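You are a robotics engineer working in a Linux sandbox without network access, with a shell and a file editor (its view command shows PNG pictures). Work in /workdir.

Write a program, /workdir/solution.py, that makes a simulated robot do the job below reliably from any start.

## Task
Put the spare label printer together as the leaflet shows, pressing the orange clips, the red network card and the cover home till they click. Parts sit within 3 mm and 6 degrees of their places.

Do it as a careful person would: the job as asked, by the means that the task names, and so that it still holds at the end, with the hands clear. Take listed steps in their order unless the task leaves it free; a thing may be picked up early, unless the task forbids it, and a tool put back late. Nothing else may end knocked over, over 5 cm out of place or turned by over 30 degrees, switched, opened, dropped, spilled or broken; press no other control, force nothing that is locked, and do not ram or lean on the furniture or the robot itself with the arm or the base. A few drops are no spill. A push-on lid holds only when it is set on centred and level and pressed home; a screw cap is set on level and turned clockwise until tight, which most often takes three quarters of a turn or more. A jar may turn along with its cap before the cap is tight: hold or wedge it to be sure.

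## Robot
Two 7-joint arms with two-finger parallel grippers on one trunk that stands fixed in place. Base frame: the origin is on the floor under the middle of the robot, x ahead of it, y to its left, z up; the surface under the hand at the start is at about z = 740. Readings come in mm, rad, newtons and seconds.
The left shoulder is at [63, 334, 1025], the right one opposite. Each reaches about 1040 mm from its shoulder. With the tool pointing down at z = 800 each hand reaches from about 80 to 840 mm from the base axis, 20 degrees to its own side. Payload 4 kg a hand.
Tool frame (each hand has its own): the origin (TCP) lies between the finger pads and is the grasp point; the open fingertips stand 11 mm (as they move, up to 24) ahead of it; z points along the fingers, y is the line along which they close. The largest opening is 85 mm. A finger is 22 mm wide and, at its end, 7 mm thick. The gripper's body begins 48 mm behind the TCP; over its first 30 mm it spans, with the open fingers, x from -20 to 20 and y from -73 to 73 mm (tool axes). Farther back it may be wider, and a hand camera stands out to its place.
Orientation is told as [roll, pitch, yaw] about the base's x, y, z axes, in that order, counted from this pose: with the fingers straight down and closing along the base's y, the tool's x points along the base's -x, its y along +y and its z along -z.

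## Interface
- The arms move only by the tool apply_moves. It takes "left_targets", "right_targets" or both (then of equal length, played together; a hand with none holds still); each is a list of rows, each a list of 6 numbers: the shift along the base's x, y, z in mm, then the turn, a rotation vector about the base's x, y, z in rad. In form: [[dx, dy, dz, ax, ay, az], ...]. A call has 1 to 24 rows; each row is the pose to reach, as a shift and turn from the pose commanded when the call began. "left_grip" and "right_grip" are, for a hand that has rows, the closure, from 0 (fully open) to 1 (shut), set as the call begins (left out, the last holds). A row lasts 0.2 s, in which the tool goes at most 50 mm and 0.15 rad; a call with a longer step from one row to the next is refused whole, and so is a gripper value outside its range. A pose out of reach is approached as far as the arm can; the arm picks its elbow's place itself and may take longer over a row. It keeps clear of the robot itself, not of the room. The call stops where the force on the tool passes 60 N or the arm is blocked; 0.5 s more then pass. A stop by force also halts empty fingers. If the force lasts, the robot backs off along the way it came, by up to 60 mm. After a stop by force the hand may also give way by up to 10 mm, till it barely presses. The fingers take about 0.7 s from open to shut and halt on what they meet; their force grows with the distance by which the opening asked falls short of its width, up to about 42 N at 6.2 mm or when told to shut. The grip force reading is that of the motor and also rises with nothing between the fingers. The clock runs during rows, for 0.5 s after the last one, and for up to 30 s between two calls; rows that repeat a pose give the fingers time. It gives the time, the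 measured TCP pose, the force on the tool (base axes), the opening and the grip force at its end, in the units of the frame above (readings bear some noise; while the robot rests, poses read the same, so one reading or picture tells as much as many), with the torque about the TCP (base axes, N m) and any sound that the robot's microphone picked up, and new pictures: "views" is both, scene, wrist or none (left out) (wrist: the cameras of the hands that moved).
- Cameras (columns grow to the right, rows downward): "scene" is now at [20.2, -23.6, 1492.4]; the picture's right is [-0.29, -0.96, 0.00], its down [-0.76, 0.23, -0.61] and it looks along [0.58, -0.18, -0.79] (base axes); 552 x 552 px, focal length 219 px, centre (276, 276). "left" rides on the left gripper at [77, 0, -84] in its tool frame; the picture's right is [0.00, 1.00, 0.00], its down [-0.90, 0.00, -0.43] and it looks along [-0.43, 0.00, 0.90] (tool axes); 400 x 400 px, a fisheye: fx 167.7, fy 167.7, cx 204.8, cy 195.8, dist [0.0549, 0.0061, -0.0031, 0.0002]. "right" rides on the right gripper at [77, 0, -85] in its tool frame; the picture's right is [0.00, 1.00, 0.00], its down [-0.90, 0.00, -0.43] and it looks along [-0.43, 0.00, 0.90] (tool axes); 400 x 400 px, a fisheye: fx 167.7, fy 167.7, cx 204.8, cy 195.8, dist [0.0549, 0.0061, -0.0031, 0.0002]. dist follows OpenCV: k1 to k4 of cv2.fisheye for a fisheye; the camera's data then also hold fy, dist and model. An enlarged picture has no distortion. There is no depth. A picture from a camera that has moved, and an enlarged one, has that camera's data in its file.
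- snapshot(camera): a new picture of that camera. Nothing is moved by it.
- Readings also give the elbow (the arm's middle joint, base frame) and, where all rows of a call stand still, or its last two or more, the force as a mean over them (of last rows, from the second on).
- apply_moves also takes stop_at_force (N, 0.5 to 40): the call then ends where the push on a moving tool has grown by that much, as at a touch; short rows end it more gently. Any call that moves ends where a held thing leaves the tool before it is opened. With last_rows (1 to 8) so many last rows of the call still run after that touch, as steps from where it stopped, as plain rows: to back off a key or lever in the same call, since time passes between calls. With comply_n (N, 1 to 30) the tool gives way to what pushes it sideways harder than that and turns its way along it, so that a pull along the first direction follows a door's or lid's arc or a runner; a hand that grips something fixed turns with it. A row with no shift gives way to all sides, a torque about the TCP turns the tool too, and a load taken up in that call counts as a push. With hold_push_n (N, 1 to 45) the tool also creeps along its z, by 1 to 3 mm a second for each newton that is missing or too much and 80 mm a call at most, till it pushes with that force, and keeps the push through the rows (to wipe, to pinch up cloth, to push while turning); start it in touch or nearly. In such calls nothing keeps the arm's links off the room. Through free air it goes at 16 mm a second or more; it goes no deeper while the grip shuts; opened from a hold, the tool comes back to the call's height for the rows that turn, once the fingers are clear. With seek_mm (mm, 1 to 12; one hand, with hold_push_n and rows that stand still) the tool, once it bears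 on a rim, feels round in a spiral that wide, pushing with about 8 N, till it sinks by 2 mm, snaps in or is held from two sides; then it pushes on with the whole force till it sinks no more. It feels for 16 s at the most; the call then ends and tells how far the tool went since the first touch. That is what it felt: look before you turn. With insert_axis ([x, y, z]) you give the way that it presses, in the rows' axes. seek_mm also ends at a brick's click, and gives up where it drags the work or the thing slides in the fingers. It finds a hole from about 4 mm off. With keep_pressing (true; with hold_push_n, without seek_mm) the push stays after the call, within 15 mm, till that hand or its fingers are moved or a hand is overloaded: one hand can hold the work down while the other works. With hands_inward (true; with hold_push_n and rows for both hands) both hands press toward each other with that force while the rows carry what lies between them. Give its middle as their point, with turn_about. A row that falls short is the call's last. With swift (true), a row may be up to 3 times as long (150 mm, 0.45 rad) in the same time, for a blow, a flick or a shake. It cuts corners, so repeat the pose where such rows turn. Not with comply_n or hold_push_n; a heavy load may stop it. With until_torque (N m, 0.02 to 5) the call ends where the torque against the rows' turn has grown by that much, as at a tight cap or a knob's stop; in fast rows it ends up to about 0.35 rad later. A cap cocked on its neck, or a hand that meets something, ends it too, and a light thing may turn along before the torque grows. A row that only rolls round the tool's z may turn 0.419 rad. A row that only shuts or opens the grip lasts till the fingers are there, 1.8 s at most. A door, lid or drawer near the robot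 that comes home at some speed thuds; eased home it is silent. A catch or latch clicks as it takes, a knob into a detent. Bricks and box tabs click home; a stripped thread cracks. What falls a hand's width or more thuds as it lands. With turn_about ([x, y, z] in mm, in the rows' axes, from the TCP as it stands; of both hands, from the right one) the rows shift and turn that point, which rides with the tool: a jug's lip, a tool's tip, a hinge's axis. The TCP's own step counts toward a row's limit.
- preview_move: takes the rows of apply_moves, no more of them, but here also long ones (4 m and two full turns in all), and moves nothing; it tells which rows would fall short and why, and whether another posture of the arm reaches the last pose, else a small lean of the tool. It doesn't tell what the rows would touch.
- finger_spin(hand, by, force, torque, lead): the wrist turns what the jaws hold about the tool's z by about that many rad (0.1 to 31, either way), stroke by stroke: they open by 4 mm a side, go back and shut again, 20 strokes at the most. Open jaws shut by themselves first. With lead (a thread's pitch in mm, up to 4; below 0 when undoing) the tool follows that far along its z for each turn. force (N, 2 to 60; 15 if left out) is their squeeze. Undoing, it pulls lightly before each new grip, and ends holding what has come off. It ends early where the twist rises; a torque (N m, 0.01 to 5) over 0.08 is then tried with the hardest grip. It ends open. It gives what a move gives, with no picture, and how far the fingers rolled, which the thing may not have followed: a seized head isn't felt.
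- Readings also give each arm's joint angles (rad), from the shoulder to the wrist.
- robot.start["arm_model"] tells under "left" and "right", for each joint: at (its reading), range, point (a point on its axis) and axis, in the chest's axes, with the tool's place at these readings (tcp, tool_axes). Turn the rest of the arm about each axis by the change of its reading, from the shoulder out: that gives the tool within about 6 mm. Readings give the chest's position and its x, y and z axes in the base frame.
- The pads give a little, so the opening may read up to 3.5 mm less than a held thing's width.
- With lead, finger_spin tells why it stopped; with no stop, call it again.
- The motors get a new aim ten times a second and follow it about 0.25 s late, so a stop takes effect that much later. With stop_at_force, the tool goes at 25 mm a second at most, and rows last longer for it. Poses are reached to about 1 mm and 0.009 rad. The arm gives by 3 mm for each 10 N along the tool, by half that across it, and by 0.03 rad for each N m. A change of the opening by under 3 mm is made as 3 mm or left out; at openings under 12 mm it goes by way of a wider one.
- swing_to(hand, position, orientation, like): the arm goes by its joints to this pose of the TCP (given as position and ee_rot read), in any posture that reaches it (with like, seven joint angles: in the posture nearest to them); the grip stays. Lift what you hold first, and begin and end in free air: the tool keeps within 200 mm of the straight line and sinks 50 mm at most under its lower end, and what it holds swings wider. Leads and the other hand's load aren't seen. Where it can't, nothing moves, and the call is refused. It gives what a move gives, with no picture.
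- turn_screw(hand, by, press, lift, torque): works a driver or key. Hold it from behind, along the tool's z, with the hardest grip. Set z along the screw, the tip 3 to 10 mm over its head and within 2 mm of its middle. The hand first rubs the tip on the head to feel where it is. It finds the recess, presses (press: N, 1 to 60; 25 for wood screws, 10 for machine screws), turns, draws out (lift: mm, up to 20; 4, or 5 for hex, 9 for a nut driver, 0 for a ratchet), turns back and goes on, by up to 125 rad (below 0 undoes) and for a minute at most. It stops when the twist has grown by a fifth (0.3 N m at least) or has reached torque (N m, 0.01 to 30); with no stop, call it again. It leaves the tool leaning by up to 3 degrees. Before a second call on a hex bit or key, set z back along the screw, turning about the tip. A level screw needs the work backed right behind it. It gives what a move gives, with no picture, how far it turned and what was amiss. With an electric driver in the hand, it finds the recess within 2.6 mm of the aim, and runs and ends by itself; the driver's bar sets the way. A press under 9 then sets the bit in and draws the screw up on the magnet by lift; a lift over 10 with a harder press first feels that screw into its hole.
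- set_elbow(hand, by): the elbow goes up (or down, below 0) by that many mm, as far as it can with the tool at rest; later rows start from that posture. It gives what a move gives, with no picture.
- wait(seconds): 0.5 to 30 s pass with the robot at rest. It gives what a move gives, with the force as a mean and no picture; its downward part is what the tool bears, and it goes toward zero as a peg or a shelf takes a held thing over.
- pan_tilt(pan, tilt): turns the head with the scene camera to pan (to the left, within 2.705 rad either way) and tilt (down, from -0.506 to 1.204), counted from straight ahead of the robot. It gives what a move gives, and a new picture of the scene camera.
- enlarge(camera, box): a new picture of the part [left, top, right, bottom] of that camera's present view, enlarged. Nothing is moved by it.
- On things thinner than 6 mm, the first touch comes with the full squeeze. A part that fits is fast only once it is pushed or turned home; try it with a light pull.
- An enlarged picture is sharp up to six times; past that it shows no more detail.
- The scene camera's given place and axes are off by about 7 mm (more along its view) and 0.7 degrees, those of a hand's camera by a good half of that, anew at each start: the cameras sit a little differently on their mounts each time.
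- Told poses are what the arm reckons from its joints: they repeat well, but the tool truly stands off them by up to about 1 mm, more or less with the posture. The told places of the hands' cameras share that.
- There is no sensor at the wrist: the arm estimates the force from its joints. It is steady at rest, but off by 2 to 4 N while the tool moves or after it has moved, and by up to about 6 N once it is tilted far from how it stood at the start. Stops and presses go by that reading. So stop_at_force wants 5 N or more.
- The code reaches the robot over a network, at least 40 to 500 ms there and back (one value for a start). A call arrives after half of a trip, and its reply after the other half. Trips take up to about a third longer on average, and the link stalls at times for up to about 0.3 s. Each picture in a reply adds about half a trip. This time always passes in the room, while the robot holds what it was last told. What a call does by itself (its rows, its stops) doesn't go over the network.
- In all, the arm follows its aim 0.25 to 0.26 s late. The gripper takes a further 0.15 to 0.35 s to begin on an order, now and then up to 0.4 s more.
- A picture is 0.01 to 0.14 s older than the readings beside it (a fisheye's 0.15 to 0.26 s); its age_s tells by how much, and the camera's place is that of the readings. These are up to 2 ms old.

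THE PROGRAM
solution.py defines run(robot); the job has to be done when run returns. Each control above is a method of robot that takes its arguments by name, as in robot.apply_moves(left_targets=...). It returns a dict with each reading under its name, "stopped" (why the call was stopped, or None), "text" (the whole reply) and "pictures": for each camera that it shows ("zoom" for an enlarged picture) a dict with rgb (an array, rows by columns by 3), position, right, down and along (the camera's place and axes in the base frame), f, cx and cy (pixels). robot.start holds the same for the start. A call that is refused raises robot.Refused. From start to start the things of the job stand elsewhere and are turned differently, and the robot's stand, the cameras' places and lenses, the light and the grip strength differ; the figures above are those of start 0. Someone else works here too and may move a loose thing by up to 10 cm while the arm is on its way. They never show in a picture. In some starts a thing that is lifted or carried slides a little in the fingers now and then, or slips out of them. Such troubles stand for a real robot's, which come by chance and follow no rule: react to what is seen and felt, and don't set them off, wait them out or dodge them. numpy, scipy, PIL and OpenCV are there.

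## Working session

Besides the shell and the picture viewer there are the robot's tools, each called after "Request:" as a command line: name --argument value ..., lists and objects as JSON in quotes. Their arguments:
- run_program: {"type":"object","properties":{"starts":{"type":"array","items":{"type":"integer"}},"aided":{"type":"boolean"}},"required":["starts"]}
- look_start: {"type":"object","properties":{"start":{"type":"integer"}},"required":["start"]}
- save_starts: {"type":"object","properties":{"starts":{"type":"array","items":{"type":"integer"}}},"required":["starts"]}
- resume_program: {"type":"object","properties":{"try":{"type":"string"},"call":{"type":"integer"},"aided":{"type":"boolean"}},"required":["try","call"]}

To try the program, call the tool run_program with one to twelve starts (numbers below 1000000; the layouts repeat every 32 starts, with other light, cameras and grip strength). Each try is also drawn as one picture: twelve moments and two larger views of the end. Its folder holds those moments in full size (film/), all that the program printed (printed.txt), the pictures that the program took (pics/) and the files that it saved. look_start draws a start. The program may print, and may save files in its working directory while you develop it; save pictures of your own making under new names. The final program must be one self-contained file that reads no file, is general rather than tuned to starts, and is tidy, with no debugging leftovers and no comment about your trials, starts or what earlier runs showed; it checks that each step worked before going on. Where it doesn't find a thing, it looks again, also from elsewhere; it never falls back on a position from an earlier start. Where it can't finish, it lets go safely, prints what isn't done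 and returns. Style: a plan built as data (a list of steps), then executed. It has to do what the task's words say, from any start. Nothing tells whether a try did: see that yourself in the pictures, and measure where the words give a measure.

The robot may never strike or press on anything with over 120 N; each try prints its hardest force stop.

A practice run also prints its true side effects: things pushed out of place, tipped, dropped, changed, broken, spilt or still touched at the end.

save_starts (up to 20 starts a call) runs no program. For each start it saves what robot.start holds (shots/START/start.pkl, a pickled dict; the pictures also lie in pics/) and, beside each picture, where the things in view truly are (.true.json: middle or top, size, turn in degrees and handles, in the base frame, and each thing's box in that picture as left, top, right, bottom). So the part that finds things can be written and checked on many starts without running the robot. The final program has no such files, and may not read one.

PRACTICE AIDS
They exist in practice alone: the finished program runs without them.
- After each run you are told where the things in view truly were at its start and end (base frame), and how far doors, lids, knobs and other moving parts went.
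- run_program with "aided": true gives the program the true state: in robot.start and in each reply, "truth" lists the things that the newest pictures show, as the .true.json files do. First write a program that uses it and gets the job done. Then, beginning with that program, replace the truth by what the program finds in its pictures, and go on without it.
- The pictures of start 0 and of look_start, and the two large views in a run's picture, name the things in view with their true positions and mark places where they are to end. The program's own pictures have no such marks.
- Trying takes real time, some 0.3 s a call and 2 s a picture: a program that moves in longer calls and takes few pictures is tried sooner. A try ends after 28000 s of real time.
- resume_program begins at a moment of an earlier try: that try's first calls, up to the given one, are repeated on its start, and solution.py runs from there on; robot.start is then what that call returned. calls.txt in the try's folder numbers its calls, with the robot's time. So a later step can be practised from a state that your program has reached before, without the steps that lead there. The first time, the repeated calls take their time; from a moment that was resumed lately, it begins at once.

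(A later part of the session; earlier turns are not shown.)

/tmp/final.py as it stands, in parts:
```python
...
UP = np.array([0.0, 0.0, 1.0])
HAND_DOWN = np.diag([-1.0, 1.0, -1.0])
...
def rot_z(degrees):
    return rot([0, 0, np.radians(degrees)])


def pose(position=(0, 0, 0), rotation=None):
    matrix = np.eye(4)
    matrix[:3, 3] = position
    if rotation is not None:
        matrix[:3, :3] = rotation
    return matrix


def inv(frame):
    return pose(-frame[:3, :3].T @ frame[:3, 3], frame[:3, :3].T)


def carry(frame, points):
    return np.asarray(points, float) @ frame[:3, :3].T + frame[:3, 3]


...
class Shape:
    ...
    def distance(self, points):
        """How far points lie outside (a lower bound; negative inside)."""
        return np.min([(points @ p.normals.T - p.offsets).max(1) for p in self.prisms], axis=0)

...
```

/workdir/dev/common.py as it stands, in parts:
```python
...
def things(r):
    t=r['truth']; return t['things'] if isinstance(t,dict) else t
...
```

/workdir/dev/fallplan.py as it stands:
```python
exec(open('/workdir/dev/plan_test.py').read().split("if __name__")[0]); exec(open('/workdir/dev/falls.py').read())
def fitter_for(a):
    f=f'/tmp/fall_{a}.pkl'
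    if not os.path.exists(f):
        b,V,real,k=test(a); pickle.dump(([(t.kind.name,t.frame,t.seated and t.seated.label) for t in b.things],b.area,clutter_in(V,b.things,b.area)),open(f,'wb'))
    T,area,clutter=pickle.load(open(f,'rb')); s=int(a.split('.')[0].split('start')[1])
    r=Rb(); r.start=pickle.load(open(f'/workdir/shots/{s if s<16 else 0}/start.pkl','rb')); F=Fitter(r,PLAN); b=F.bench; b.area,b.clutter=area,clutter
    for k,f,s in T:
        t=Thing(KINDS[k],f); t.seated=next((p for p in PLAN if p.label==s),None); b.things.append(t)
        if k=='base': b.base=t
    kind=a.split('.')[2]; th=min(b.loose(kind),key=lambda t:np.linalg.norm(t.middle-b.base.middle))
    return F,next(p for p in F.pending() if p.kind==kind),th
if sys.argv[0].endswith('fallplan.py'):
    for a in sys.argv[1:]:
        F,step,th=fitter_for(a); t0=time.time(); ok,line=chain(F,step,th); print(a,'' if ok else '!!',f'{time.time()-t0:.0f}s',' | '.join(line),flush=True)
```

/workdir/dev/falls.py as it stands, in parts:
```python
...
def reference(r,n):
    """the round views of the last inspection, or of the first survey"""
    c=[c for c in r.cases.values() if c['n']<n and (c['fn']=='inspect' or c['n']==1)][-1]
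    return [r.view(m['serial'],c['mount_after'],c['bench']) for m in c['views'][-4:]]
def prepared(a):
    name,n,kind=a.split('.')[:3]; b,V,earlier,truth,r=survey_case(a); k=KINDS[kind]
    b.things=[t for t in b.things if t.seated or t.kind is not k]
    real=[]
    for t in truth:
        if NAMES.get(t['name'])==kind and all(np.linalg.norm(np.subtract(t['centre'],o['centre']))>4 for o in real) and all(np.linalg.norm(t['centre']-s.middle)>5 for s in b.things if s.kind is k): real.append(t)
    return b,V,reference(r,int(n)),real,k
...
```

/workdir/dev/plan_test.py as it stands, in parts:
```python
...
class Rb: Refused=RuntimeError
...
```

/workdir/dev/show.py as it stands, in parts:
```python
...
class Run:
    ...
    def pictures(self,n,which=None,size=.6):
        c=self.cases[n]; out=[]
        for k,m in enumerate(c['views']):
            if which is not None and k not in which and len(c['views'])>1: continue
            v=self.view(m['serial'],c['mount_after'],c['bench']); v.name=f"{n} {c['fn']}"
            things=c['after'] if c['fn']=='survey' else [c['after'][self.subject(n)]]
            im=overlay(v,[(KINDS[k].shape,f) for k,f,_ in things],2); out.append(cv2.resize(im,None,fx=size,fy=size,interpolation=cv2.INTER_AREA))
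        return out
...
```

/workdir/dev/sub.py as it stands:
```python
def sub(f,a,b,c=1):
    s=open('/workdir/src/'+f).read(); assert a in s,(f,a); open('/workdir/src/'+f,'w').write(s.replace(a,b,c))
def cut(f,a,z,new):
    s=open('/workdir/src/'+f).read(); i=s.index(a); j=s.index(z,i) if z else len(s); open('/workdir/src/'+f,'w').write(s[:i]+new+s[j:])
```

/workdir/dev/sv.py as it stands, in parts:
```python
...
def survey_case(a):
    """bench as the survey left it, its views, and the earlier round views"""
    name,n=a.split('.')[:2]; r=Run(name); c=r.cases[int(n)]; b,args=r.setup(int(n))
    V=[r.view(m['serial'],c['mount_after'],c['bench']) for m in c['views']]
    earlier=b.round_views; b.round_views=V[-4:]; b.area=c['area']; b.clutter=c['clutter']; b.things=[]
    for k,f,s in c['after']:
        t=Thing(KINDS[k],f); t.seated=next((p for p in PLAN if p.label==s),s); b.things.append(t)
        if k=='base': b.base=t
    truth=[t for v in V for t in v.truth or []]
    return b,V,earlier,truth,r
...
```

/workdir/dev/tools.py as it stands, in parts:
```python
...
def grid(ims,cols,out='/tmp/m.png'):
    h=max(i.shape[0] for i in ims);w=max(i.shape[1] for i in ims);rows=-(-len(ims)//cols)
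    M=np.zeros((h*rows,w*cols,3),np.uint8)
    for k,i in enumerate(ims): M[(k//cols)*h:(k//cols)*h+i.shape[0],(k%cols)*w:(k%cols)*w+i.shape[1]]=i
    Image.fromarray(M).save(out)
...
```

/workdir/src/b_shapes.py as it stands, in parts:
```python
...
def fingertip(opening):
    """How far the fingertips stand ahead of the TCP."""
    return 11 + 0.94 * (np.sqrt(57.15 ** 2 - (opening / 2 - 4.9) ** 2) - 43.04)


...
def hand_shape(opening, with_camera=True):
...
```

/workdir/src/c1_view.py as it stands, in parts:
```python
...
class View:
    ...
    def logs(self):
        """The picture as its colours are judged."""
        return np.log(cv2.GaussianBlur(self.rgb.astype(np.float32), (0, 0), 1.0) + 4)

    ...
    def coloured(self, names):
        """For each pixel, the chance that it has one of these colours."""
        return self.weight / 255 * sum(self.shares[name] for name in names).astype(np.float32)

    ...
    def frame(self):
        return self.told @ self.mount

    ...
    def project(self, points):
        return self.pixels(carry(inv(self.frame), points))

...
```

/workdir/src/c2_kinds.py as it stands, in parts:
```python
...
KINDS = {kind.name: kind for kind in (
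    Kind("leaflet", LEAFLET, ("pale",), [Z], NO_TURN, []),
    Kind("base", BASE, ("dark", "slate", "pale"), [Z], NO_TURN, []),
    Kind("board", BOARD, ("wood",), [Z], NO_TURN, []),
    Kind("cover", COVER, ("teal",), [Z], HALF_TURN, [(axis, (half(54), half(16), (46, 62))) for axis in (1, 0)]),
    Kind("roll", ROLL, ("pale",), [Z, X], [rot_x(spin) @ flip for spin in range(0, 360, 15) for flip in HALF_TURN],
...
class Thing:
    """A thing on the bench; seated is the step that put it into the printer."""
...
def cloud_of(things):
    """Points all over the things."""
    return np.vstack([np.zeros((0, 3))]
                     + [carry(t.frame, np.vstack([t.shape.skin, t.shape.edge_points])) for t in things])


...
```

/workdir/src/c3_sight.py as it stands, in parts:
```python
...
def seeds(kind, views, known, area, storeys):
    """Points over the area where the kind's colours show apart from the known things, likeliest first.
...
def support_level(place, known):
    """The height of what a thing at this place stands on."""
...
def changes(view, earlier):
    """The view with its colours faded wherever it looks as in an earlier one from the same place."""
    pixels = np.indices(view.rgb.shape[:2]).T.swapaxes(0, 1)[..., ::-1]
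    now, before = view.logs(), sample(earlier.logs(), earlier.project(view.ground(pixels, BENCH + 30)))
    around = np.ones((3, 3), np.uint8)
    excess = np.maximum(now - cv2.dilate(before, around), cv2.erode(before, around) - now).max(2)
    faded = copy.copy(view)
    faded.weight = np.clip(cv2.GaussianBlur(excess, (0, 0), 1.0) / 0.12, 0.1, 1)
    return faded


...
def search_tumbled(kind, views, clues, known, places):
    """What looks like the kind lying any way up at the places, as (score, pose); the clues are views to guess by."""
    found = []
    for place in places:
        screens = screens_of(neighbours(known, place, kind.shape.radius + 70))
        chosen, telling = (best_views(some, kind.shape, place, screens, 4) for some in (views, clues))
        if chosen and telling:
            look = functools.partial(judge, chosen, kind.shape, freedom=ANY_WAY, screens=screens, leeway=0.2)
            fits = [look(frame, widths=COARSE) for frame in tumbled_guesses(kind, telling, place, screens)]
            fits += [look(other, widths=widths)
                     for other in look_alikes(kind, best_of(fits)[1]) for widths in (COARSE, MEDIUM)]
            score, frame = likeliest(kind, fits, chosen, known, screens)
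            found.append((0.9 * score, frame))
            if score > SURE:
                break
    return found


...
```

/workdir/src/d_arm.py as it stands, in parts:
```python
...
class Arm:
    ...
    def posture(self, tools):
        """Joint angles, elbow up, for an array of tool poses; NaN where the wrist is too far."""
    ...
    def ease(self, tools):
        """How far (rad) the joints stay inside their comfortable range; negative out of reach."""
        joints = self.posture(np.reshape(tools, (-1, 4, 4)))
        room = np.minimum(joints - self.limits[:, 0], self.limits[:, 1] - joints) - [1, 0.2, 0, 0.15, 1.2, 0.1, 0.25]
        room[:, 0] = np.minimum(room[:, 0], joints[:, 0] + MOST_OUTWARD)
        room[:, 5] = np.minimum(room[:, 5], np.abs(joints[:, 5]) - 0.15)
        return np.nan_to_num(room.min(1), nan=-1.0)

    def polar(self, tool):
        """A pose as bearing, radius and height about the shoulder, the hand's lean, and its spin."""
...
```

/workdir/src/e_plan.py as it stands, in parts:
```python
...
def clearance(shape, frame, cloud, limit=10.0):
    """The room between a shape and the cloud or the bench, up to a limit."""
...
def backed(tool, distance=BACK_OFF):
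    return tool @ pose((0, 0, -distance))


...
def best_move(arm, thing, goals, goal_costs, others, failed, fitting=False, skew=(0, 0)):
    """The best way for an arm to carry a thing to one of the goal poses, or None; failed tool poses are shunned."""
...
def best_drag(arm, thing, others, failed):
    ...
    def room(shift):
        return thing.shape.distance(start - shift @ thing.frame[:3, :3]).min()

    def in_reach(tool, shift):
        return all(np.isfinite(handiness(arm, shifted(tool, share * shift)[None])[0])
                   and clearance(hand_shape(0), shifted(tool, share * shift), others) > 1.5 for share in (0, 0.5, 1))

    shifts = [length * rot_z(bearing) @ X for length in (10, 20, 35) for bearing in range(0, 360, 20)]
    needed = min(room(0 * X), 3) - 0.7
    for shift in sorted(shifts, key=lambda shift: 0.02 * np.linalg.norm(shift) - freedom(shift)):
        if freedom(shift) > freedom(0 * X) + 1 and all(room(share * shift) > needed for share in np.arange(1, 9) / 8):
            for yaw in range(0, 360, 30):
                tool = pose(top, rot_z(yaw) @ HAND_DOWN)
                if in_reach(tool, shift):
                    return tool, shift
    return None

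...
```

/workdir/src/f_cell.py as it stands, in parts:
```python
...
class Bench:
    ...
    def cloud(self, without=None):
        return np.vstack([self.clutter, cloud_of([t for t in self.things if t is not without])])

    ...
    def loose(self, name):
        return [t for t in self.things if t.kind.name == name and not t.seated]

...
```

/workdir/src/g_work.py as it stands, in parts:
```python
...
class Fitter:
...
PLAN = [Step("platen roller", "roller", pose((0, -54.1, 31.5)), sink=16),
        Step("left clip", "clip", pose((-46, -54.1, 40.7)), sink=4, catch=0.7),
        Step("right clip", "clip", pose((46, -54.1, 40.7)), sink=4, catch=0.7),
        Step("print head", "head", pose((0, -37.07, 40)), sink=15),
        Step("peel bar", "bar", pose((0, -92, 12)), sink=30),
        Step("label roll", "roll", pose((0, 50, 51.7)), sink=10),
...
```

```bash
cd /workdir; export OMP_NUM_THREADS=1 OPENBLAS_NUM_THREADS=1; for s in 66 68; do echo == $s; cut -c1-200 runs/035_start$s/log.txt | grep -v '^ *[0-9]* \(sight\|load\|base\|round\|calibrate\|in\|pressed\|check\) ' | sed -n '/DROP/,$p' | grep -v 'find [a-z]* [0-9] 0.[01]' | head -50; done; echo == 67;  cut -c1-200 runs/035_start67/log.txt | grep -B12 -A3 'did not get' | grep -v find
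```

```text
== 66
  DROP right clip 33 mm short
right clip: dropped on purpose
      find clip 1 0.42 [ 572. -340.  762.]
   21 examine clip 0.50 d [1.0, -0.3, -0.2] a [-0.6, -0.0, 0.0]
   21 survey: [('clip', [571, -341, 761], [-1.0, 0.0, 0.0])] 14 22771
right clip: the clip can't be taken where it lies
      find clip 0 0.49 [ 572. -341.  761.]
   22 examine clip 0.52 d [-0.7, 0.1, -0.3] a [0.0, -0.0, 0.0]
   22 survey: [('clip', [571, -341, 762], [-1.0, -0.0, 0.0])] 14 30193
right clip: the clip can't be taken where it lies
      find clip 0 0.52 [ 572. -340.  762.]
   23 examine clip 0.56 d [1.1, -0.3, -0.4] a [0.9, -0.0, 0.0]
   23 survey: [('clip', [571, -341, 761], [-1.0, -0.0, 0.0])] 14 26648
right clip: the clip can't be taken where it lies
      find clip 0 0.51 [ 572. -341.  761.]
   24 examine clip 0.54 d [-0.0, 0.2, -0.5] a [0.6, -0.0, 0.0]
   24 survey: [('clip', [571, -341, 761], [-1.0, 0.0, 0.0])] 14 22476
right clip: the clip can't be taken where it lies
      find clip 0 0.49 [ 572. -341.  761.]
   25 examine clip 0.52 d [-0.1, 0.1, -0.2] a [0.5, 0.0, 0.0]
   25 survey: [('clip', [571, -340, 761], [-1.0, 0.0, 0.0])] 14 28960
right clip: the clip can't be taken where it lies
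      find clip 0 0.51 [ 572. -341.  761.]
   26 examine clip 0.56 d [0.2, 0.1, -0.2] a [0.7, 0.0, 0.0]
   26 survey: [('clip', [571, -340, 761], [-1.0, 0.0, 0.0])] 14 26801
right clip: the clip can't be taken where it lies
      find clip 0 0.50 [ 572. -340.  761.]
   27 examine clip 0.52 d [-0.3, -0.0, -0.7] a [0.4, -0.0, -0.0]
   27 survey: [('clip', [571, -341, 761], [-1.0, -0.0, 0.0])] 14 22686
right clip: the clip can't be taken where it lies
      find clip 0 0.49 [ 572. -341.  761.]
   28 examine clip 0.56 d [-0.2, 0.1, -0.2] a [0.9, -0.0, 0.0]
   28 survey: [('clip', [571, -341, 761], [-1.0, -0.0, 0.0])] 14 29479
right clip: the clip can't be taken where it lies
      find clip 0 0.49 [ 572. -340.  761.]
   29 examine clip 0.55 d [-0.6, -0.2, -0.4] a [0.6, 0.0, 0.0]
   29 survey: [('clip', [571, -341, 762], [-1.0, -0.0, 0.0])] 14 26297
right clip: the clip can't be taken where it lies
Not done: right clip, print head, peel bar, label roll, left guide, right guide, network card, battery, cover
== 68
  DROP right clip 20 mm short
right clip: dropped on purpose
      find clip 1 0.52 [ 687. -372.  760.]
   24 examine clip 0.58 d [-0.1, 0.4, -0.5] a [-0.0, -0.0, 0.4]
   24 survey: [('clip', [687, -372, 759], [-0.0, -0.0, 1.0])] 14 17605
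clip via right 7.0 20.0 (46, 30) [-0.59  0.81] -6.0
   28 down clip 0.00 d [0.3, -0.6, 6.3] a [-0.2, -0.0, 0.2]
   29 audit 0.71 roller 0.70 d [0.1, 0.4, 0.5] a [-0.4, 0.4, 0.5]
   29 survey: [] 14 20496
right clip direct right 2.5 20.0 (38, 30)
      ! apply_moves 1065.9 snap None
print head direct right 2.7 16.0 (34, 26)
  DROP print head 50 mm short
print head: dropped on purpose
   41 survey: [] 13 17269
print head: no head is in view
   42 survey: [] 13 20455
print head: no head is in view
   43 examine head 0.22 d [10.2, -1.9, -29.1] a [4.4, -158.4, -82.3]
   43 survey: [] 13 21556
print head: no head is in view
   44 examine head 0.18 d [-7.0, -20.9, 4.8] a [-16.5, -2.0, 156.3]
   44 survey: [] 13 17167
print head: no head is in view
   45 survey: [] 13 20867
print head: no head is in view
   46 survey: [] 13 21061
print head: no head is in view
      find head 3 0.22 [ 900. -232.  727.]
   47 examine head 0.26 d [-0.4, -1.0, -1.5] a [-0.5, -2.9, 0.5]
   47 audit 0.66 roller 0.66 d [0.3, 0.1, 1.1] a [1.1, -0.0, 0.3]
   47 survey: [('head', [899, -231, 726], [0.78, -0.25, 0.58])] 14 17116
print head: the head can't be taken where it lies
      find head 0 0.38 [ 899. -216.  726.]
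   48 examine head 0.27 d [-0.6, -2.9, 0.8] a [0.2, 0.6, 0.4]
      find head 3 0.22 [ 899. -236.  725.]
   48 examine head 0.26 d [0.3, 0.4, 0.4] a [-0.4, 0.0, -1.2]
   48 audit 0.65 roller 0.64 d [0.2, 0.0, 0.9] a [-2.0, 0.0, 0.2]
   48 survey: [('head', [899, -213, 726], [0.77, -0.26, 0.59])] 14 20711
print head: the head can't be taken where it lies
      find head 0 0.45 [ 898. -201.  726.]
   49 examine head 0.28 d [-1.0, -2.1, 0.5] a [0.0, -0.0, 0.5]
      find head 0 0.36 [ 899. -218.  726.]
   49 examine head 0.26 d [-10.5, 6.9, 0.7] a [0.9, 0.4, 172.2]
   49 audit 0.65 roller 0.65 d [0.2, 0.1, 0.7] a [0.3, 0.3, 0.2]
   49 survey: [('head', [899, -199, 726], [0.77, -0.26, 0.59])] 14 21123
print head: the head can't be taken where it lies
Not done: print head, peel bar, label roll, left guide, right guide, network card, battery, cover
== 67
   34 sight head 0.87 d [0.0, -0.2, 0.0] a [-0.0, -0.0, -0.1]
   35 sight head 0.83 d [-0.0, -0.1, 0.0] a [-0.0, -0.0, 0.0]
   36 load 0.63 0.76 0.79 head 0.76 d [-0.2, -0.2, 1.0] a [0.0, 0.2, -0.1]
   37 load 0.71 0.71 0.72 head 0.71 d [-0.4, 0.2, 0.3] a [0.1, 0.0, 0.1]
   37 down head 0.00 d [0.3, -0.1, -0.4] a [0.0, -0.1, -0.0]
head via right 6.7 60.0 (78, 70) [0. 1.] 0.0
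   38 sight head 0.69 d [0.6, 0.9, -1.1] a [0.0, -0.1, -0.0]
   39 sight head 0.69 d [-0.1, -0.1, 0.1] a [0.0, 0.0, 0.0]
   40 load 0.62 0.66 0.71 head 0.62 d [0.5, 0.1, -0.2] a [0.0, -0.0, -0.0]
   41 load 0.62 0.64 0.72 head 0.62 d [0.2, -0.0, 0.1] a [0.0, 0.2, -0.0]
   41 down head 0.00 d [-0.3, 1.2, 0.6] a [0.0, 0.1, -0.0]
print head direct right 2.7 16.0 (34, 26)
print head: the right hand did not get there (None)
   42 survey: [('head', [320, 110, 751], [-0.0, 0.0, 1.0])] 14 30456
print head: the right hand did not get there (None)
   43 calibrate base 0.67 d [-0.0, 0.0, -0.0] a [0.0, -0.0, 0.0]
```

```bash
cd /workdir && export OMP_NUM_THREADS=1 OPENBLAS_NUM_THREADS=1 && python3 - <<'E'
exec(open('dev/show.py').read().split("if __name__")[0])
r=Run('035_start66'); ims=r.pictures(21,[28,32,34],.5)+r.pictures(21,[33],.5)
r=Run('035_start68'); ims+=r.pictures(41,[28,29,30,31],.5); grid(ims,4)
E
cut -c1-200 runs/035_start68/log.txt | sed -n '/DROP print head/,$p' | head -28;  cut -c1-200 runs/035_start67/log.txt | grep -A14 'did not get' | grep -v find | tail -22; grep -n "" runs/035_start67/calls.txt | sed -n '1,3p' | cut -c1-300
```

```text
  DROP print head 50 mm short
print head: dropped on purpose
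   41 calibrate base 0.59 d [-0.3, -0.0, -0.0] a [0.0, 0.0, 0.0]
      find head 1 0.05 [598. 254. 751.]
      find head 1 0.04 [597. 200. 751.]
      find head 2 0.09 [590. 234. 750.]
      find head 2 0.08 [594. 166. 757.]
      find head 3 0.03 [ 769. -105.  769.]
      find head 4 0.06 [621. 256. 731.]
      find head 4 0.06 [578. 236. 717.]
   41 survey: [] 13 17269
print head: no head is in view
   42 calibrate base 0.59 d [-0.0, 0.1, 0.0] a [0.0, 0.0, 0.0]
      find head 1 0.04 [597. 254. 751.]
      find head 1 0.04 [597. 192. 751.]
      find head 2 0.09 [616. 204. 757.]
      find head 2 0.08 [595. 217. 757.]
      find head 4 0.06 [574. 197. 732.]
      find head 4 0.05 [572. 242. 711.]
   42 survey: [] 13 20455
print head: no head is in view
   43 calibrate base 0.60 d [0.1, -0.0, -0.0] a [0.0, -0.0, -0.0]
      find head 1 0.05 [597. 254. 751.]
      find head 1 0.04 [597. 193. 751.]
      find head 2 0.13 [ 863. -163.  763.]
   43 examine head 0.22 d [10.2, -1.9, -29.1] a [4.4, -158.4, -82.3]
      find head 2 0.09 [597. 223. 757.]
      find head 3 0.09 [791. -94. 752.]
print head: the right hand did not get there (None)
   42 survey: [('head', [320, 110, 751], [-0.0, 0.0, 1.0])] 14 30456
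print head: the right hand did not get there (None)
   43 calibrate base 0.67 d [-0.0, 0.0, -0.0] a [0.0, -0.0, 0.0]
   43 examine head 0.63 d [0.0, -0.1, 0.0] a [-0.0, 0.0, -0.0]
   43 audit 0.78 roller 0.78 d [-0.0, 0.7, 0.9] a [-0.7, -0.2, 0.0]
   43 survey: [('head', [307, 117, 751], [0.0, -0.0, 1.0])] 14 31789
print head direct right 2.7 16.0 (34, 26)
   44 sight head 0.74 d [-0.4, -0.3, -0.0] a [0.0, 0.0, 0.0]
   45 sight head 0.75 d [0.2, 0.1, -0.0] a [0.0, 0.0, -0.0]
   46 load 0.70 0.64 0.78 head 0.70 d [-0.5, -0.0, 0.0] a [-0.0, -0.2, -0.3]
   47 load 0.71 0.73 0.74 head 0.71 d [0.1, 0.3, 0.0] a [-0.0, 0.1, -0.0]
   48 base base 0.74 d [-0.2, 0.1, -0.2] a [0.0, 0.0, 0.0]
   49 load 0.73 0.73 0.76 head 0.73 d [-0.1, -0.2, -0.0] a [0.0, -0.0, -0.1]
   50 base base 0.75 d [0.2, -0.2, -0.0] a [0.0, 0.0, -0.0]
1:1 7.8 s swing_to
2:2 15.8 s swing_to
3:3 17.9 s apply_moves
```

View /tmp/m.png

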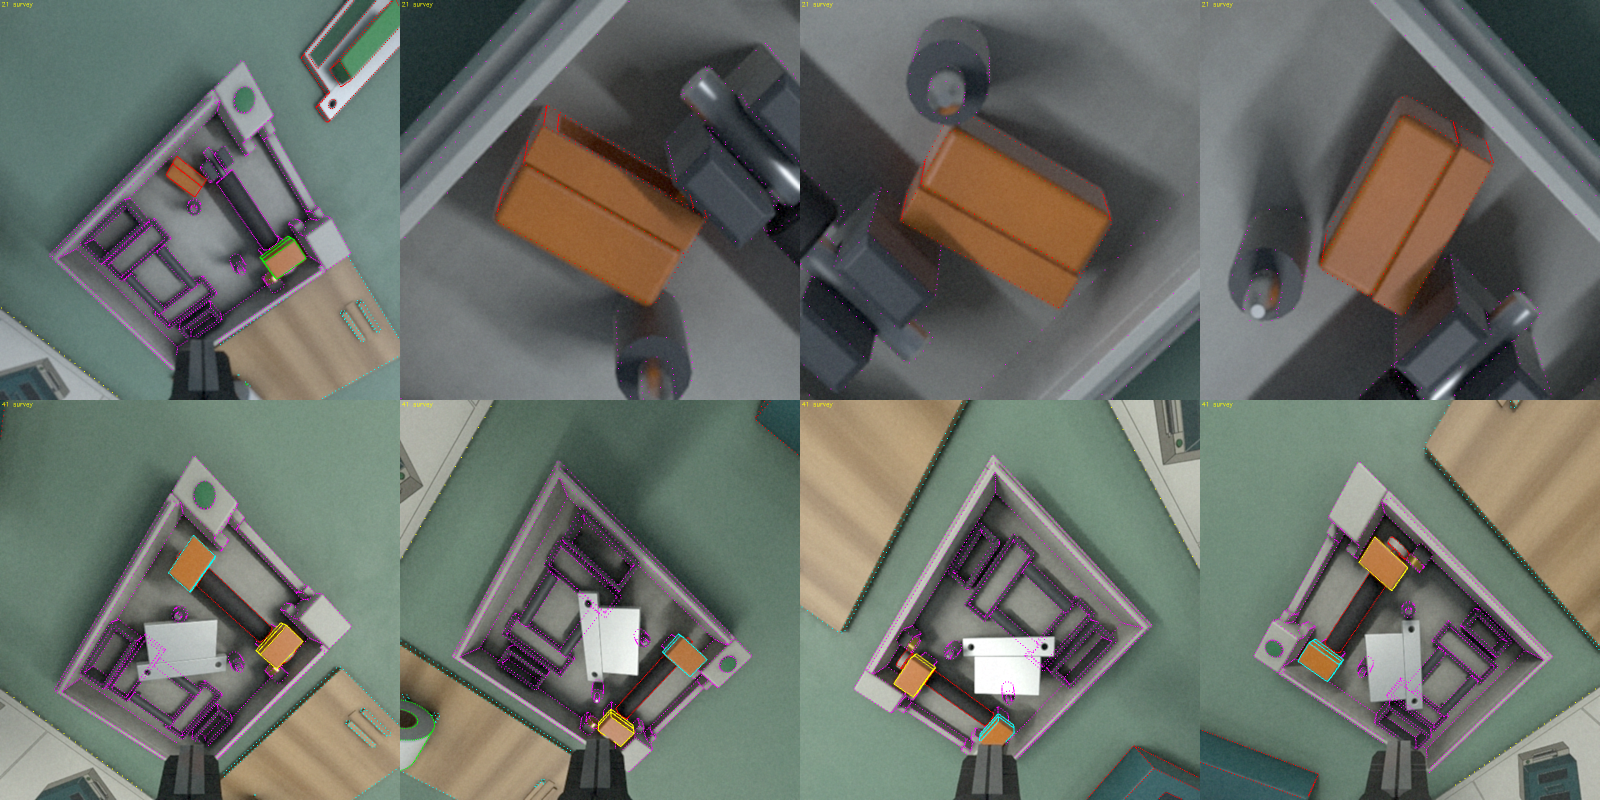

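```bash
cd /workdir && export OMP_NUM_THREADS=1 OPENBLAS_NUM_THREADS=1 && sed -i 's/b.round_views=V\[-4:\]/b.round_views=V[28:32]/' dev/sv.py && sed -i "s/for m in c\['views'\]\[-4:\]\]/for m in (c['views'][28:32] if c['n']==1 else c['views'][-4:])]/" dev/falls.py && cat > /tmp/t.py <<'E'
exec(open('/workdir/dev/falls.py').read())
a='035_start68.41.head'
b,V,ref,real,k=prepared(a); print(real)
fresh=[changes(v,e) for v,e in zip(b.round_views,ref)]
print([np.round(s) for s in seeds(k,fresh,[],b.area,[[h] for h in range(6,100,6)])[:4]])
ims=[]
for v,f in zip(b.round_views,fresh):
    ims+=[v.rgb,np.dstack([255*f.weight]*3).astype(np.uint8),np.dstack([255*v.coloured(k.marks)]*3).astype(np.uint8), np.dstack([255*v.coloured(('bench',)),255*v.coloured(('green',)),255*v.coloured(('teal',))]).astype(np.uint8)]
    p=v.project(np.array([real[0]['centre']]))[0].astype(int); print(v.rgb[p[1],p[0]], (v.logs()[p[1],p[0]]-v.bench).round(2), v.bench.round(2))
grid([cv2.resize(i,(360,360)) for i in ims[:8]],4)
E
python3 /tmp/t.py; sed -n 1,75p src/c1_view.py
```

```text
[{'name': 'print head', 'centre': [695.0, -333.0, 770.0], 'size': [82.0, 50.0, 22.0], 'yaw': 139.0, 'tilt': 161, 'foot_top_z': [745.0, 796.0]}]
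[array([ 689., -325.,  746.]), array([ 911., -235.,  746.]), array([773., -94., 746.]), array([ 995., -262.,  746.])]
[159 168 166] [0.69 0.46 0.62] [4.4  4.68 4.51]
[208 216 210] [0.95 0.71 0.85] [4.4  4.68 4.51]
[255 255 255] [1.15 0.88 1.04] [4.4  4.68 4.51]
[155 162 159] [0.66 0.43 0.58] [4.4  4.68 4.51]
# ---------------------------------------------------------------------------
# Pictures, and fitting shapes to the edges in them
# ---------------------------------------------------------------------------
class View:
    """A picture with its camera; mount is the camera's true pose seen from its told pose."""

    def __init__(self, picture, mount=None):
        self.rgb = picture["rgb"]
        axes = np.array([picture["right"], picture["down"], picture["along"]], float).T
        self.told = pose(picture["position"], Rotation.from_matrix(axes).as_matrix())
        self.mount = np.eye(4) if mount is None else mount
        self.focal = picture["f"]
        self.centre = np.array([picture["cx"], picture["cy"]]) - 0.5
        self.bend = picture["dist"] if picture.get("model") == "fisheye" else None
        self.screens, self.bench, self.weight = [], None, np.float32(1)

    def tones(self):
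        """The picture as it is searched for edges."""
        return cv2.GaussianBlur(np.log(self.rgb.astype(np.float32) + 20), (0, 0), 0.7)

    def logs(self):
        """The picture as its colours are judged."""
        return np.log(cv2.GaussianBlur(self.rgb.astype(np.float32), (0, 0), 1.0) + 4)

    def shares(self):
        return colour_shares(self.logs() - self.bench.astype(np.float32))

    def coloured(self, names):
        """For each pixel, the chance that it has one of these colours."""
        return self.weight / 255 * sum(self.shares[name] for name in names).astype(np.float32)

    @property
    def frame(self):
        return self.told @ self.mount

    @property
    def eye(self):
        return self.frame[:3, 3]

    def pixels(self, local):
        if self.bend is None:
            return self.centre + self.focal * local[..., :2] / np.maximum(local[..., 2:], 1.0)
        off = np.linalg.norm(local[..., :2], axis=-1, keepdims=True) + 1e-9
        angle = np.arctan2(off, local[..., 2:])
        bent = angle * (1 + sum(k * angle ** (2 * i + 2) for i, k in enumerate(self.bend)))
        return self.centre + self.focal * bent * local[..., :2] / off

    def project(self, points):
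        return self.pixels(carry(inv(self.frame), points))

    def rays(self, pixels):
        flat = (np.asarray(pixels, float) - self.centre) / self.focal
        if self.bend is not None:
            bent = np.linalg.norm(flat, axis=-1, keepdims=True) + 1e-9
            angle = bent
            for _ in range(6):
                angle = bent / (1 + sum(k * angle ** (2 * i + 2) for i, k in enumerate(self.bend)))
            flat = flat / bent * np.tan(np.minimum(angle, 1.5))
        return unit(np.concatenate([flat, np.ones_like(flat[..., :1])], -1)) @ self.frame[:3, :3].T

    def ground(self, pixels, height):
        rays = self.rays(pixels)
        return self.eye + rays * (height - self.eye[2]) / np.minimum(rays[..., 2:], -1e-3)

    def shows(self, pixels, margin=2):
        return np.all((pixels >= margin) & (pixels <= np.array(self.rgb.shape[1::-1]) - 1 - margin), axis=-1)

    def screened(self, points, screens=()):
        """Which of the points lie behind the view's own screens, or the given (shape, pose) pairs."""
        hidden = np.zeros(len(points), bool)
        for shape, frame in (*self.screens, *screens):
            back = inv(frame)
            hidden |= shape.hides(carry(back, self.eye), carry(back, points))
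```

View /tmp/m.png

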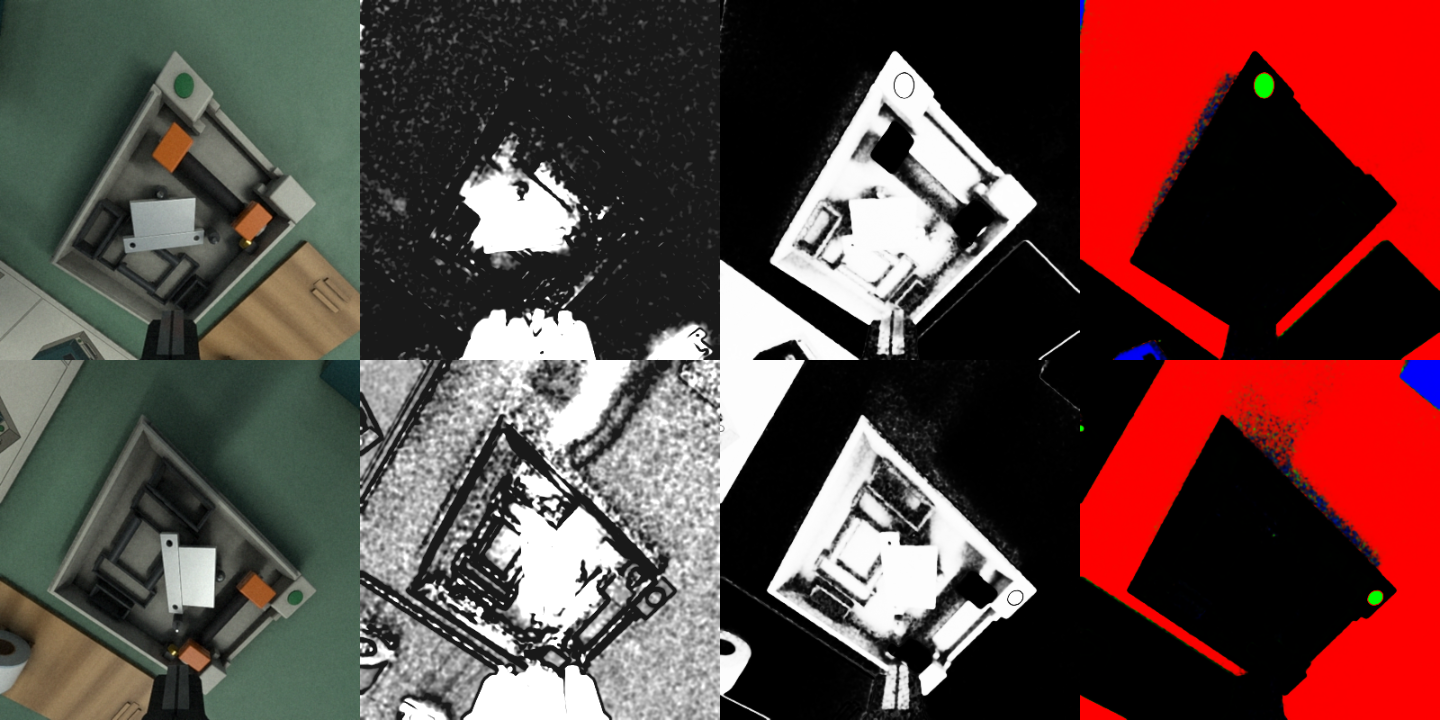

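```bash
cd /workdir && export OMP_NUM_THREADS=1 OPENBLAS_NUM_THREADS=1 && python3 - <<'E'
exec(open('dev/sub.py').read())
sub('c3_sight.py','''    around = np.ones((3, 3), np.uint8)
''','''    before, around = before + np.median(now - before, axis=(0, 1)).astype(np.float32), np.ones((3, 3), np.uint8)
''')
sub('c3_sight.py','''    for place in places:
        screens =''','''    for *place, height in places:
        place = np.r_[place, max(height, support_level(place, known) + np.min(kind.shape.high - kind.shape.low) / 2)]
        screens =''')
E
(python3 dev/fallplan.py 035_start68.41.head 035_start68.42.head > /tmp/a.txt 2>&1 &)
cat > /tmp/t.py <<'E'
exec(open('/workdir/dev/fallplan.py').read())
F,step,thing=fitter_for('035_start66.21.clip'); arm=F.right; others=F.bench.cloud(thing); B=F.bench.base.frame
print(carry(inv(B),thing.middle).round(1), (inv(B)@thing.frame)[:3,:3].round(2))
points = cloud_of([thing])
top = points[points[:, 2] > points[:, 2].max() - 1].mean(0) + fingertip(0) * UP
others = others[np.linalg.norm(others - thing.middle, axis=1) < thing.shape.radius + 180]
walls = others[others[:, 2] > points[:, 2].min() + 2]
print(points[:,2].min(), len(walls))
tree, start = cKDTree(walls), carry(inv(thing.frame), walls)
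freedom=lambda shift: np.minimum(tree.query(points[::5] + shift)[0], 25).mean()
room=lambda shift: thing.shape.distance(start - shift @ thing.frame[:3, :3]).min()
print(freedom(0*X),room(0*X),[round(clearance(hand_shape(0),pose(top, rot_z(yaw) @ HAND_DOWN),others),1) for yaw in range(0,360,30)])
for L in (10,20,35):
  for a in range(0,360,20):
    s=L*rot_z(a)@X; m=min(room(k/8*s) for k in range(1,9))
    if m>-3: print(L,a,(B[:3,:3].T@s).round(),round(freedom(s),1),round(m,1),[round(clearance(hand_shape(0),pose(top+s, rot_z(yaw) @ HAND_DOWN),others),1) for yaw in range(0,180,30)])
E
python3 /tmp/t.py; sleep 100; cat /tmp/a.txt
```

```text
035_start66.21.clip 5s 2 ok [572, -341, 762] e 1.0 tilt 90/90
[ 54.5 -29.1  22.7] [[ 0.   -0.97 -0.25]
 [ 0.   -0.25  0.97]
 [-1.   -0.    0.  ]]
752.8552685259114 9142
9.132086726861434 1.7209914698418416 [np.float64(2.6), np.float64(1.0), np.float64(0.1), np.float64(0.3), np.float64(1.0), np.float64(1.8), np.float64(2.6), np.float64(1.0), np.float64(0.1), np.float64(0.3), np.float64(1.0), np.float64(1.8)]
10 0 [-0. 10.  0.] 9.9 -0.2 [np.float64(3.7), np.float64(1.7), np.float64(1.9), np.float64(4.6), np.float64(1.9), np.float64(1.7)]
10 100 [-10.  -2.  -0.] 9.4 -0.5 [np.float64(-1.0), np.float64(-1.0), np.float64(-2.1), np.float64(-1.4), np.float64(-2.3), np.float64(-1.5)]
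10 120 [-9. -5. -0.] 8.3 -0.9 [np.float64(-2.5), np.float64(-3.1), np.float64(-2.7), np.float64(-1.2), np.float64(-2.7), np.float64(-3.3)]
10 140 [-6. -8. -0.] 7.8 -1.0 [np.float64(-3.2), np.float64(-2.7), np.float64(-3.6), np.float64(-2.2), np.float64(-3.6), np.float64(-3.6)]
10 160 [-3. -9. -0.] 7.4 -0.9 [np.float64(-2.6), np.float64(-3.7), np.float64(-3.6), np.float64(-3.3), np.float64(-3.7), np.float64(-3.5)]
10 180 [  0. -10.  -0.] 7.0 -1.1 [np.float64(-3.3), np.float64(-3.5), np.float64(-3.3), np.float64(-3.7), np.float64(-3.6), np.float64(-3.4)]
10 200 [ 4. -9. -0.] 6.6 -0.9 [np.float64(-2.2), np.float64(-2.8), np.float64(-2.2), np.float64(-3.2), np.float64(-2.7), np.float64(-3.6)]
10 220 [ 7. -8.  0.] 6.2 -0.9 [np.float64(-1.5), np.float64(-2.3), np.float64(-2.1), np.float64(-1.4), np.float64(-0.8), np.float64(-1.6)]
10 240 [ 9. -5.  0.] 6.7 -0.9 [np.float64(-1.1), np.float64(-1.6), np.float64(-0.2), np.float64(1.2), np.float64(-0.4), np.float64(-1.9)]
10 260 [10. -2.  0.] 7.3 -1.3 [np.float64(-2.2), np.float64(-2.7), np.float64(-1.0), np.float64(0.4), np.float64(-1.2), np.float64(-2.7)]
10 280 [10.  2.  0.] 8.2 -2.2 [np.float64(-2.1), np.float64(-2.9), np.float64(-1.0), np.float64(0.5), np.float64(-1.3), np.float64(-2.9)]
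10 300 [9. 5. 0.] 8.9 -0.6 [np.float64(-0.9), np.float64(-1.9), np.float64(-0.3), np.float64(1.7), np.float64(-0.4), np.float64(-1.9)]
10 320 [6. 8. 0.] 9.5 -0.2 [np.float64(1.3), np.float64(0.2), np.float64(1.4), np.float64(4.0), np.float64(1.4), np.float64(0.2)]
10 340 [3. 9. 0.] 9.9 1.3 [np.float64(4.3), np.float64(2.0), np.float64(3.7), np.float64(7.0), np.float64(3.5), np.float64(1.9)]
20 0 [-0. 20.  0.] 11.0 -0.2 [np.float64(3.7), np.float64(5.0), np.float64(3.0), np.float64(4.6), np.float64(6.1), np.float64(3.5)]
20 100 [-20.  -4.  -0.] 8.4 -1.1 [np.float64(-3.3), np.float64(-3.6), np.float64(-2.5), np.float64(-2.8), np.float64(-2.9), np.float64(-3.5)]
20 120 [-17. -10.  -0.] 6.4 -1.1 [np.float64(-3.2), np.float64(-3.2), np.float64(-3.7), np.float64(-3.5), np.float64(-3.7), np.float64(-3.5)]
20 220 [ 13. -15.   0.] 4.8 -3.0 [np.float64(-2.8), np.float64(-3.0), np.float64(-3.0), np.float64(-2.8), np.float64(-3.6), np.float64(-2.6)]
20 320 [13. 16.  0.] 9.9 -3.0 [np.float64(-2.8), np.float64(-2.9), np.float64(-3.1), np.float64(-2.2), np.float64(-3.1), np.float64(-3.0)]
20 340 [ 6. 19.  0.] 10.2 -0.2 [np.float64(1.2), np.float64(0.5), np.float64(1.4), np.float64(3.8), np.float64(1.4), np.float64(-0.4)]
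35 0 [-1. 35.  0.] 11.8 -0.1 [np.float64(4.6), np.float64(2.1), np.float64(3.3), np.float64(5.5), np.float64(2.8), np.float64(2.8)]
35 100 [-34.  -7.  -0.] 9.0 -1.8 [np.float64(-0.7), np.float64(-1.2), np.float64(-0.7), np.float64(1.3), np.float64(-0.7), np.float64(-1.2)]
35 340 [11. 33.  0.] 10.0 -2.5 [np.float64(-2.7), np.float64(-3.0), np.float64(-2.1), np.float64(-1.0), np.float64(-2.0), np.float64(-2.6)]
035_start68.41.head 40s 6 ok [695, -333, 770] e 0.7 tilt 161/161
035_start68.41.head  4s r c11 w60 47/60 s0 ->[0.0, -0.9, 0.5] | r c3 w16 0/0 s0 ->[-0.0, -0.0, 1.0]
035_start68.42.head 36s 6 ok [695, -333, 770] e 0.6 tilt 161/161
035_start68.42.head  2s r c11 w60 47/60 s0 ->[0.0, -0.9, 0.5] | r c3 w16 0/0 s0 ->[-0.0, -0.0, 1.0]
```

```bash
cd /workdir && export OMP_NUM_THREADS=1 OPENBLAS_NUM_THREADS=1 && python3 - <<'E'
exec(open('dev/sub.py').read())
sub('e_plan.py','needed = min(room(0 * X), 3) - 0.7','needed = min(room(0 * X), 0) - 0.5')
E
(python3 dev/fallplan.py 035_start66.21.clip > /tmp/a.txt 2>&1 &)
cut -c1-200 runs/035_start67/log.txt | grep -B32 'did not get' | grep -v 'find\|sight\|load' | head -20
cat > /tmp/t.py <<'E'
exec(open('/workdir/dev/fallplan.py').read())
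r=Run('035_start67')
R=Rb(); R.start=pickle.load(open(f'/workdir/shots/3/start.pkl','rb')); F=Fitter(R,PLAN); arm=F.right
for n in (37,38,40,41,42,43,44):
    c=r.cases[n]; m=c['views'][-1]
    print(n,c['fn'],c['error'],len(c['views']),m['tool'][:3,3].round(), arm.polar(m['tool']).round(2), [np.round(t['centre']).tolist() for t in m['truth'] if t['name']=='print head'])
c=r.cases[42]; b=F.bench; b.area=c['area']; b.clutter=c['clutter']
for k,f,s in c['after']:
    t=Thing(KINDS[k],f); t.seated=next((p for p in PLAN if p.label==s),None); b.things.append(t)
    if k=='base': b.base=t
th=b.loose('head')[0]; step=PLAN[3]
mv=best_move(arm,th,(b.base.frame@step.place)[None],np.zeros(1),b.cloud(th),[],fitting=True)
T=backed(th.frame@mv.tool); print(T[:3,3].round(),arm.polar(T).round(2),arm.posture(T[None]).round(2),arm.ease(T))
print([ (m['serial'],m['tool'][:3,3].round().tolist()) for m in c['views'][-6:]])
print([os.path.basename(r.files[c['views'][k]['serial']]) for k in (0,-1)], os.path.basename(r.files[r.cases[41]['views'][0]['serial']]))
E
python3 /tmp/t.py; sleep 30; cat /tmp/a.txt
```

```text
   28 base base 0.69 d [0.1, -0.1, 0.0] a [-0.0, -0.0, -0.0]
   28 in clip 0.00 d [-0.1, -0.2, 0.4] a [0.0, 0.2, -0.2]
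      ! apply_moves 635.5 snap None
   28 pressed snap clip 0.00 d [0.1, 0.1, -0.8] a [-0.2, 0.2, -0.1]
   29 round base 0.68 d [-0.0, 0.1, -0.1] a [0.0, 0.0, 0.0]
   29 check 0.69 clip 0.67 d [0.1, 0.0, -0.6] a [-0.3, 0.4, 0.1]
print head direct right 4.7 16.0 (34, 26)
  DROP print head 341 mm short
print head: dropped on purpose
   33 calibrate base 0.67 d [0.0, 0.0, 0.0] a [-0.0, -0.0, -0.0]
   33 examine head 0.69 d [0.3, 0.3, 0.0] a [0.0, -0.0, -0.2]
   33 audit 0.79 roller 0.79 d [-0.0, 0.7, 0.9] a [-0.4, 0.1, 0.0]
   33 survey: [('head', [768, -45, 751], [-0.0, -0.0, -1.0])] 14 30456
head via right 18.6 60.0 (78, 70) [0. 1.] 0.0
   37 down head 0.00 d [0.3, -0.1, -0.4] a [0.0, -0.1, -0.0]
head via right 6.7 60.0 (78, 70) [0. 1.] 0.0
   41 down head 0.00 d [-0.3, 1.2, 0.6] a [0.0, 0.1, -0.0]
print head direct right 2.7 16.0 (34, 26)
print head: the right hand did not get there (None)
   42 survey: [('head', [320, 110, 751], [-0.0, 0.0, 1.0])] 14 30456
37 sight_load None 1 [326. 101. 820.] [ 5.8330e+01  5.0642e+02  8.1970e+02  5.7000e-01 -3.1000e-01 -1.1862e+02] [[320.0, 111.0, 797.0]]
38 sight None 1 [306. 134. 837.] [ 6.2010e+01  5.2524e+02  8.3730e+02 -3.4000e-01  2.1000e-01  5.8210e+01] [[321.0, 110.0, 757.0]]
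40 sight_load None 1 [320. 110. 823.] [ 5.936e+01  5.113e+02  8.228e+02 -3.500e-01  2.000e-01  6.101e+01] [[321.0, 110.0, 807.0]]
41 sight_load None 1 [307. 117. 814.] [ 6.1050e+01  5.1107e+02  8.1370e+02 -7.8000e-01  1.0000e-02 -9.0980e+01] [[320.0, 110.0, 807.0]]
035_start66.21.clip  14s drag [35.  0.] | drag [-6. 34.] | r c19 w29 0/0 s0 ->[-1.0, 0.0, 0.0] | r c17 w16 0/0 s0 ->[-1.0, 0.0, 0.0] | r c11 w29 45/45 s0 ->[0.0, 0.0, 1.0] | r c2 w20 0/0 s0 ->[-0.0, -0.0, 1.0]Traceback (most recent call last):
  File "/tmp/t.py", line 5, in <module>
    c=r.cases[n]; m=c['views'][-1]
                    ~~~~~~~~~~^^^^
IndexError: list index out of range
```

```bash
cd /workdir && export OMP_NUM_THREADS=1 OPENBLAS_NUM_THREADS=1 && cat > /tmp/t.py <<'E'
exec(open('/workdir/dev/show.py').read().split("if __name__")[0])
r=Run('035_start67')
s=r.cases[41]['views'][0]['serial']; print(r.files[s],r.files[s+1],s)
L=open('/workdir/runs/035_start67/calls.txt').read().splitlines()
E=[i for i,l in enumerate(L) if 'enlarge' in l]
print('\n'.join(L[E[s]-3:E[s+1]+1]))
E
python3 /tmp/t.py | paste -sd' ' | cut -c1-1500; ls runs/035_start67 runs/035_start67/film
```

```text
/workdir/runs/035_start67/pics/600_zoom.png /workdir/runs/035_start67/pics/625_zoom.png 158 548 960.3 s apply_moves 549 962.3 s apply_moves 550 963.4 s wait 551 963.5 s enlarge 552 965.2 s apply_moves 553 966.6 s apply_moves 554 968.0 s apply_moves 555 970.6 s apply_moves 556 973.8 s apply_moves 557 974.8 s apply_moves 558 976.6 s apply_moves 559 977.4 s apply_moves 560 979.4 s apply_moves 561 980.2 s apply_moves 562 981.5 s apply_moves 563 983.1 s wait 564 983.9 s apply_moves 565 985.5 s wait 566 986.3 s apply_moves 567 992.6 s apply_moves 568 993.4 s apply_moves 569 995.0 s wait 570 996.6 s wait 571 1002.0 s apply_moves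 572 1007.0 s apply_moves 573 1007.9 s set_elbow 574 1009.0 s wait 575 1009.1 s enlarge
runs/035_start67:
calls.txt
cases.pkl
film
film.png
log.txt
pics
printed.txt
solution.py

runs/035_start67/film:
00_0s.png
01_53s.png
02_193s.png
03_305s.png
04_478s.png
05_731s.png
06_1112s.png
07_1367s.png
08_1683s.png
09_2083s.png
10_2847s.png
11_3332s.png
```

```bash
cd /workdir && cat > solution.py <<'E'
import numpy as np
def run(robot):
    s = robot.start
    for k in ('t', 'right_position', 'right_ee_rot', 'right_joint angles', 'right_elbow', 'left_position', 'left_elbow', 'stopped', 'text'):
        print(k, s.get(k))
    robot.snapshot(camera='scene')
E
```

```text
(no output)
```

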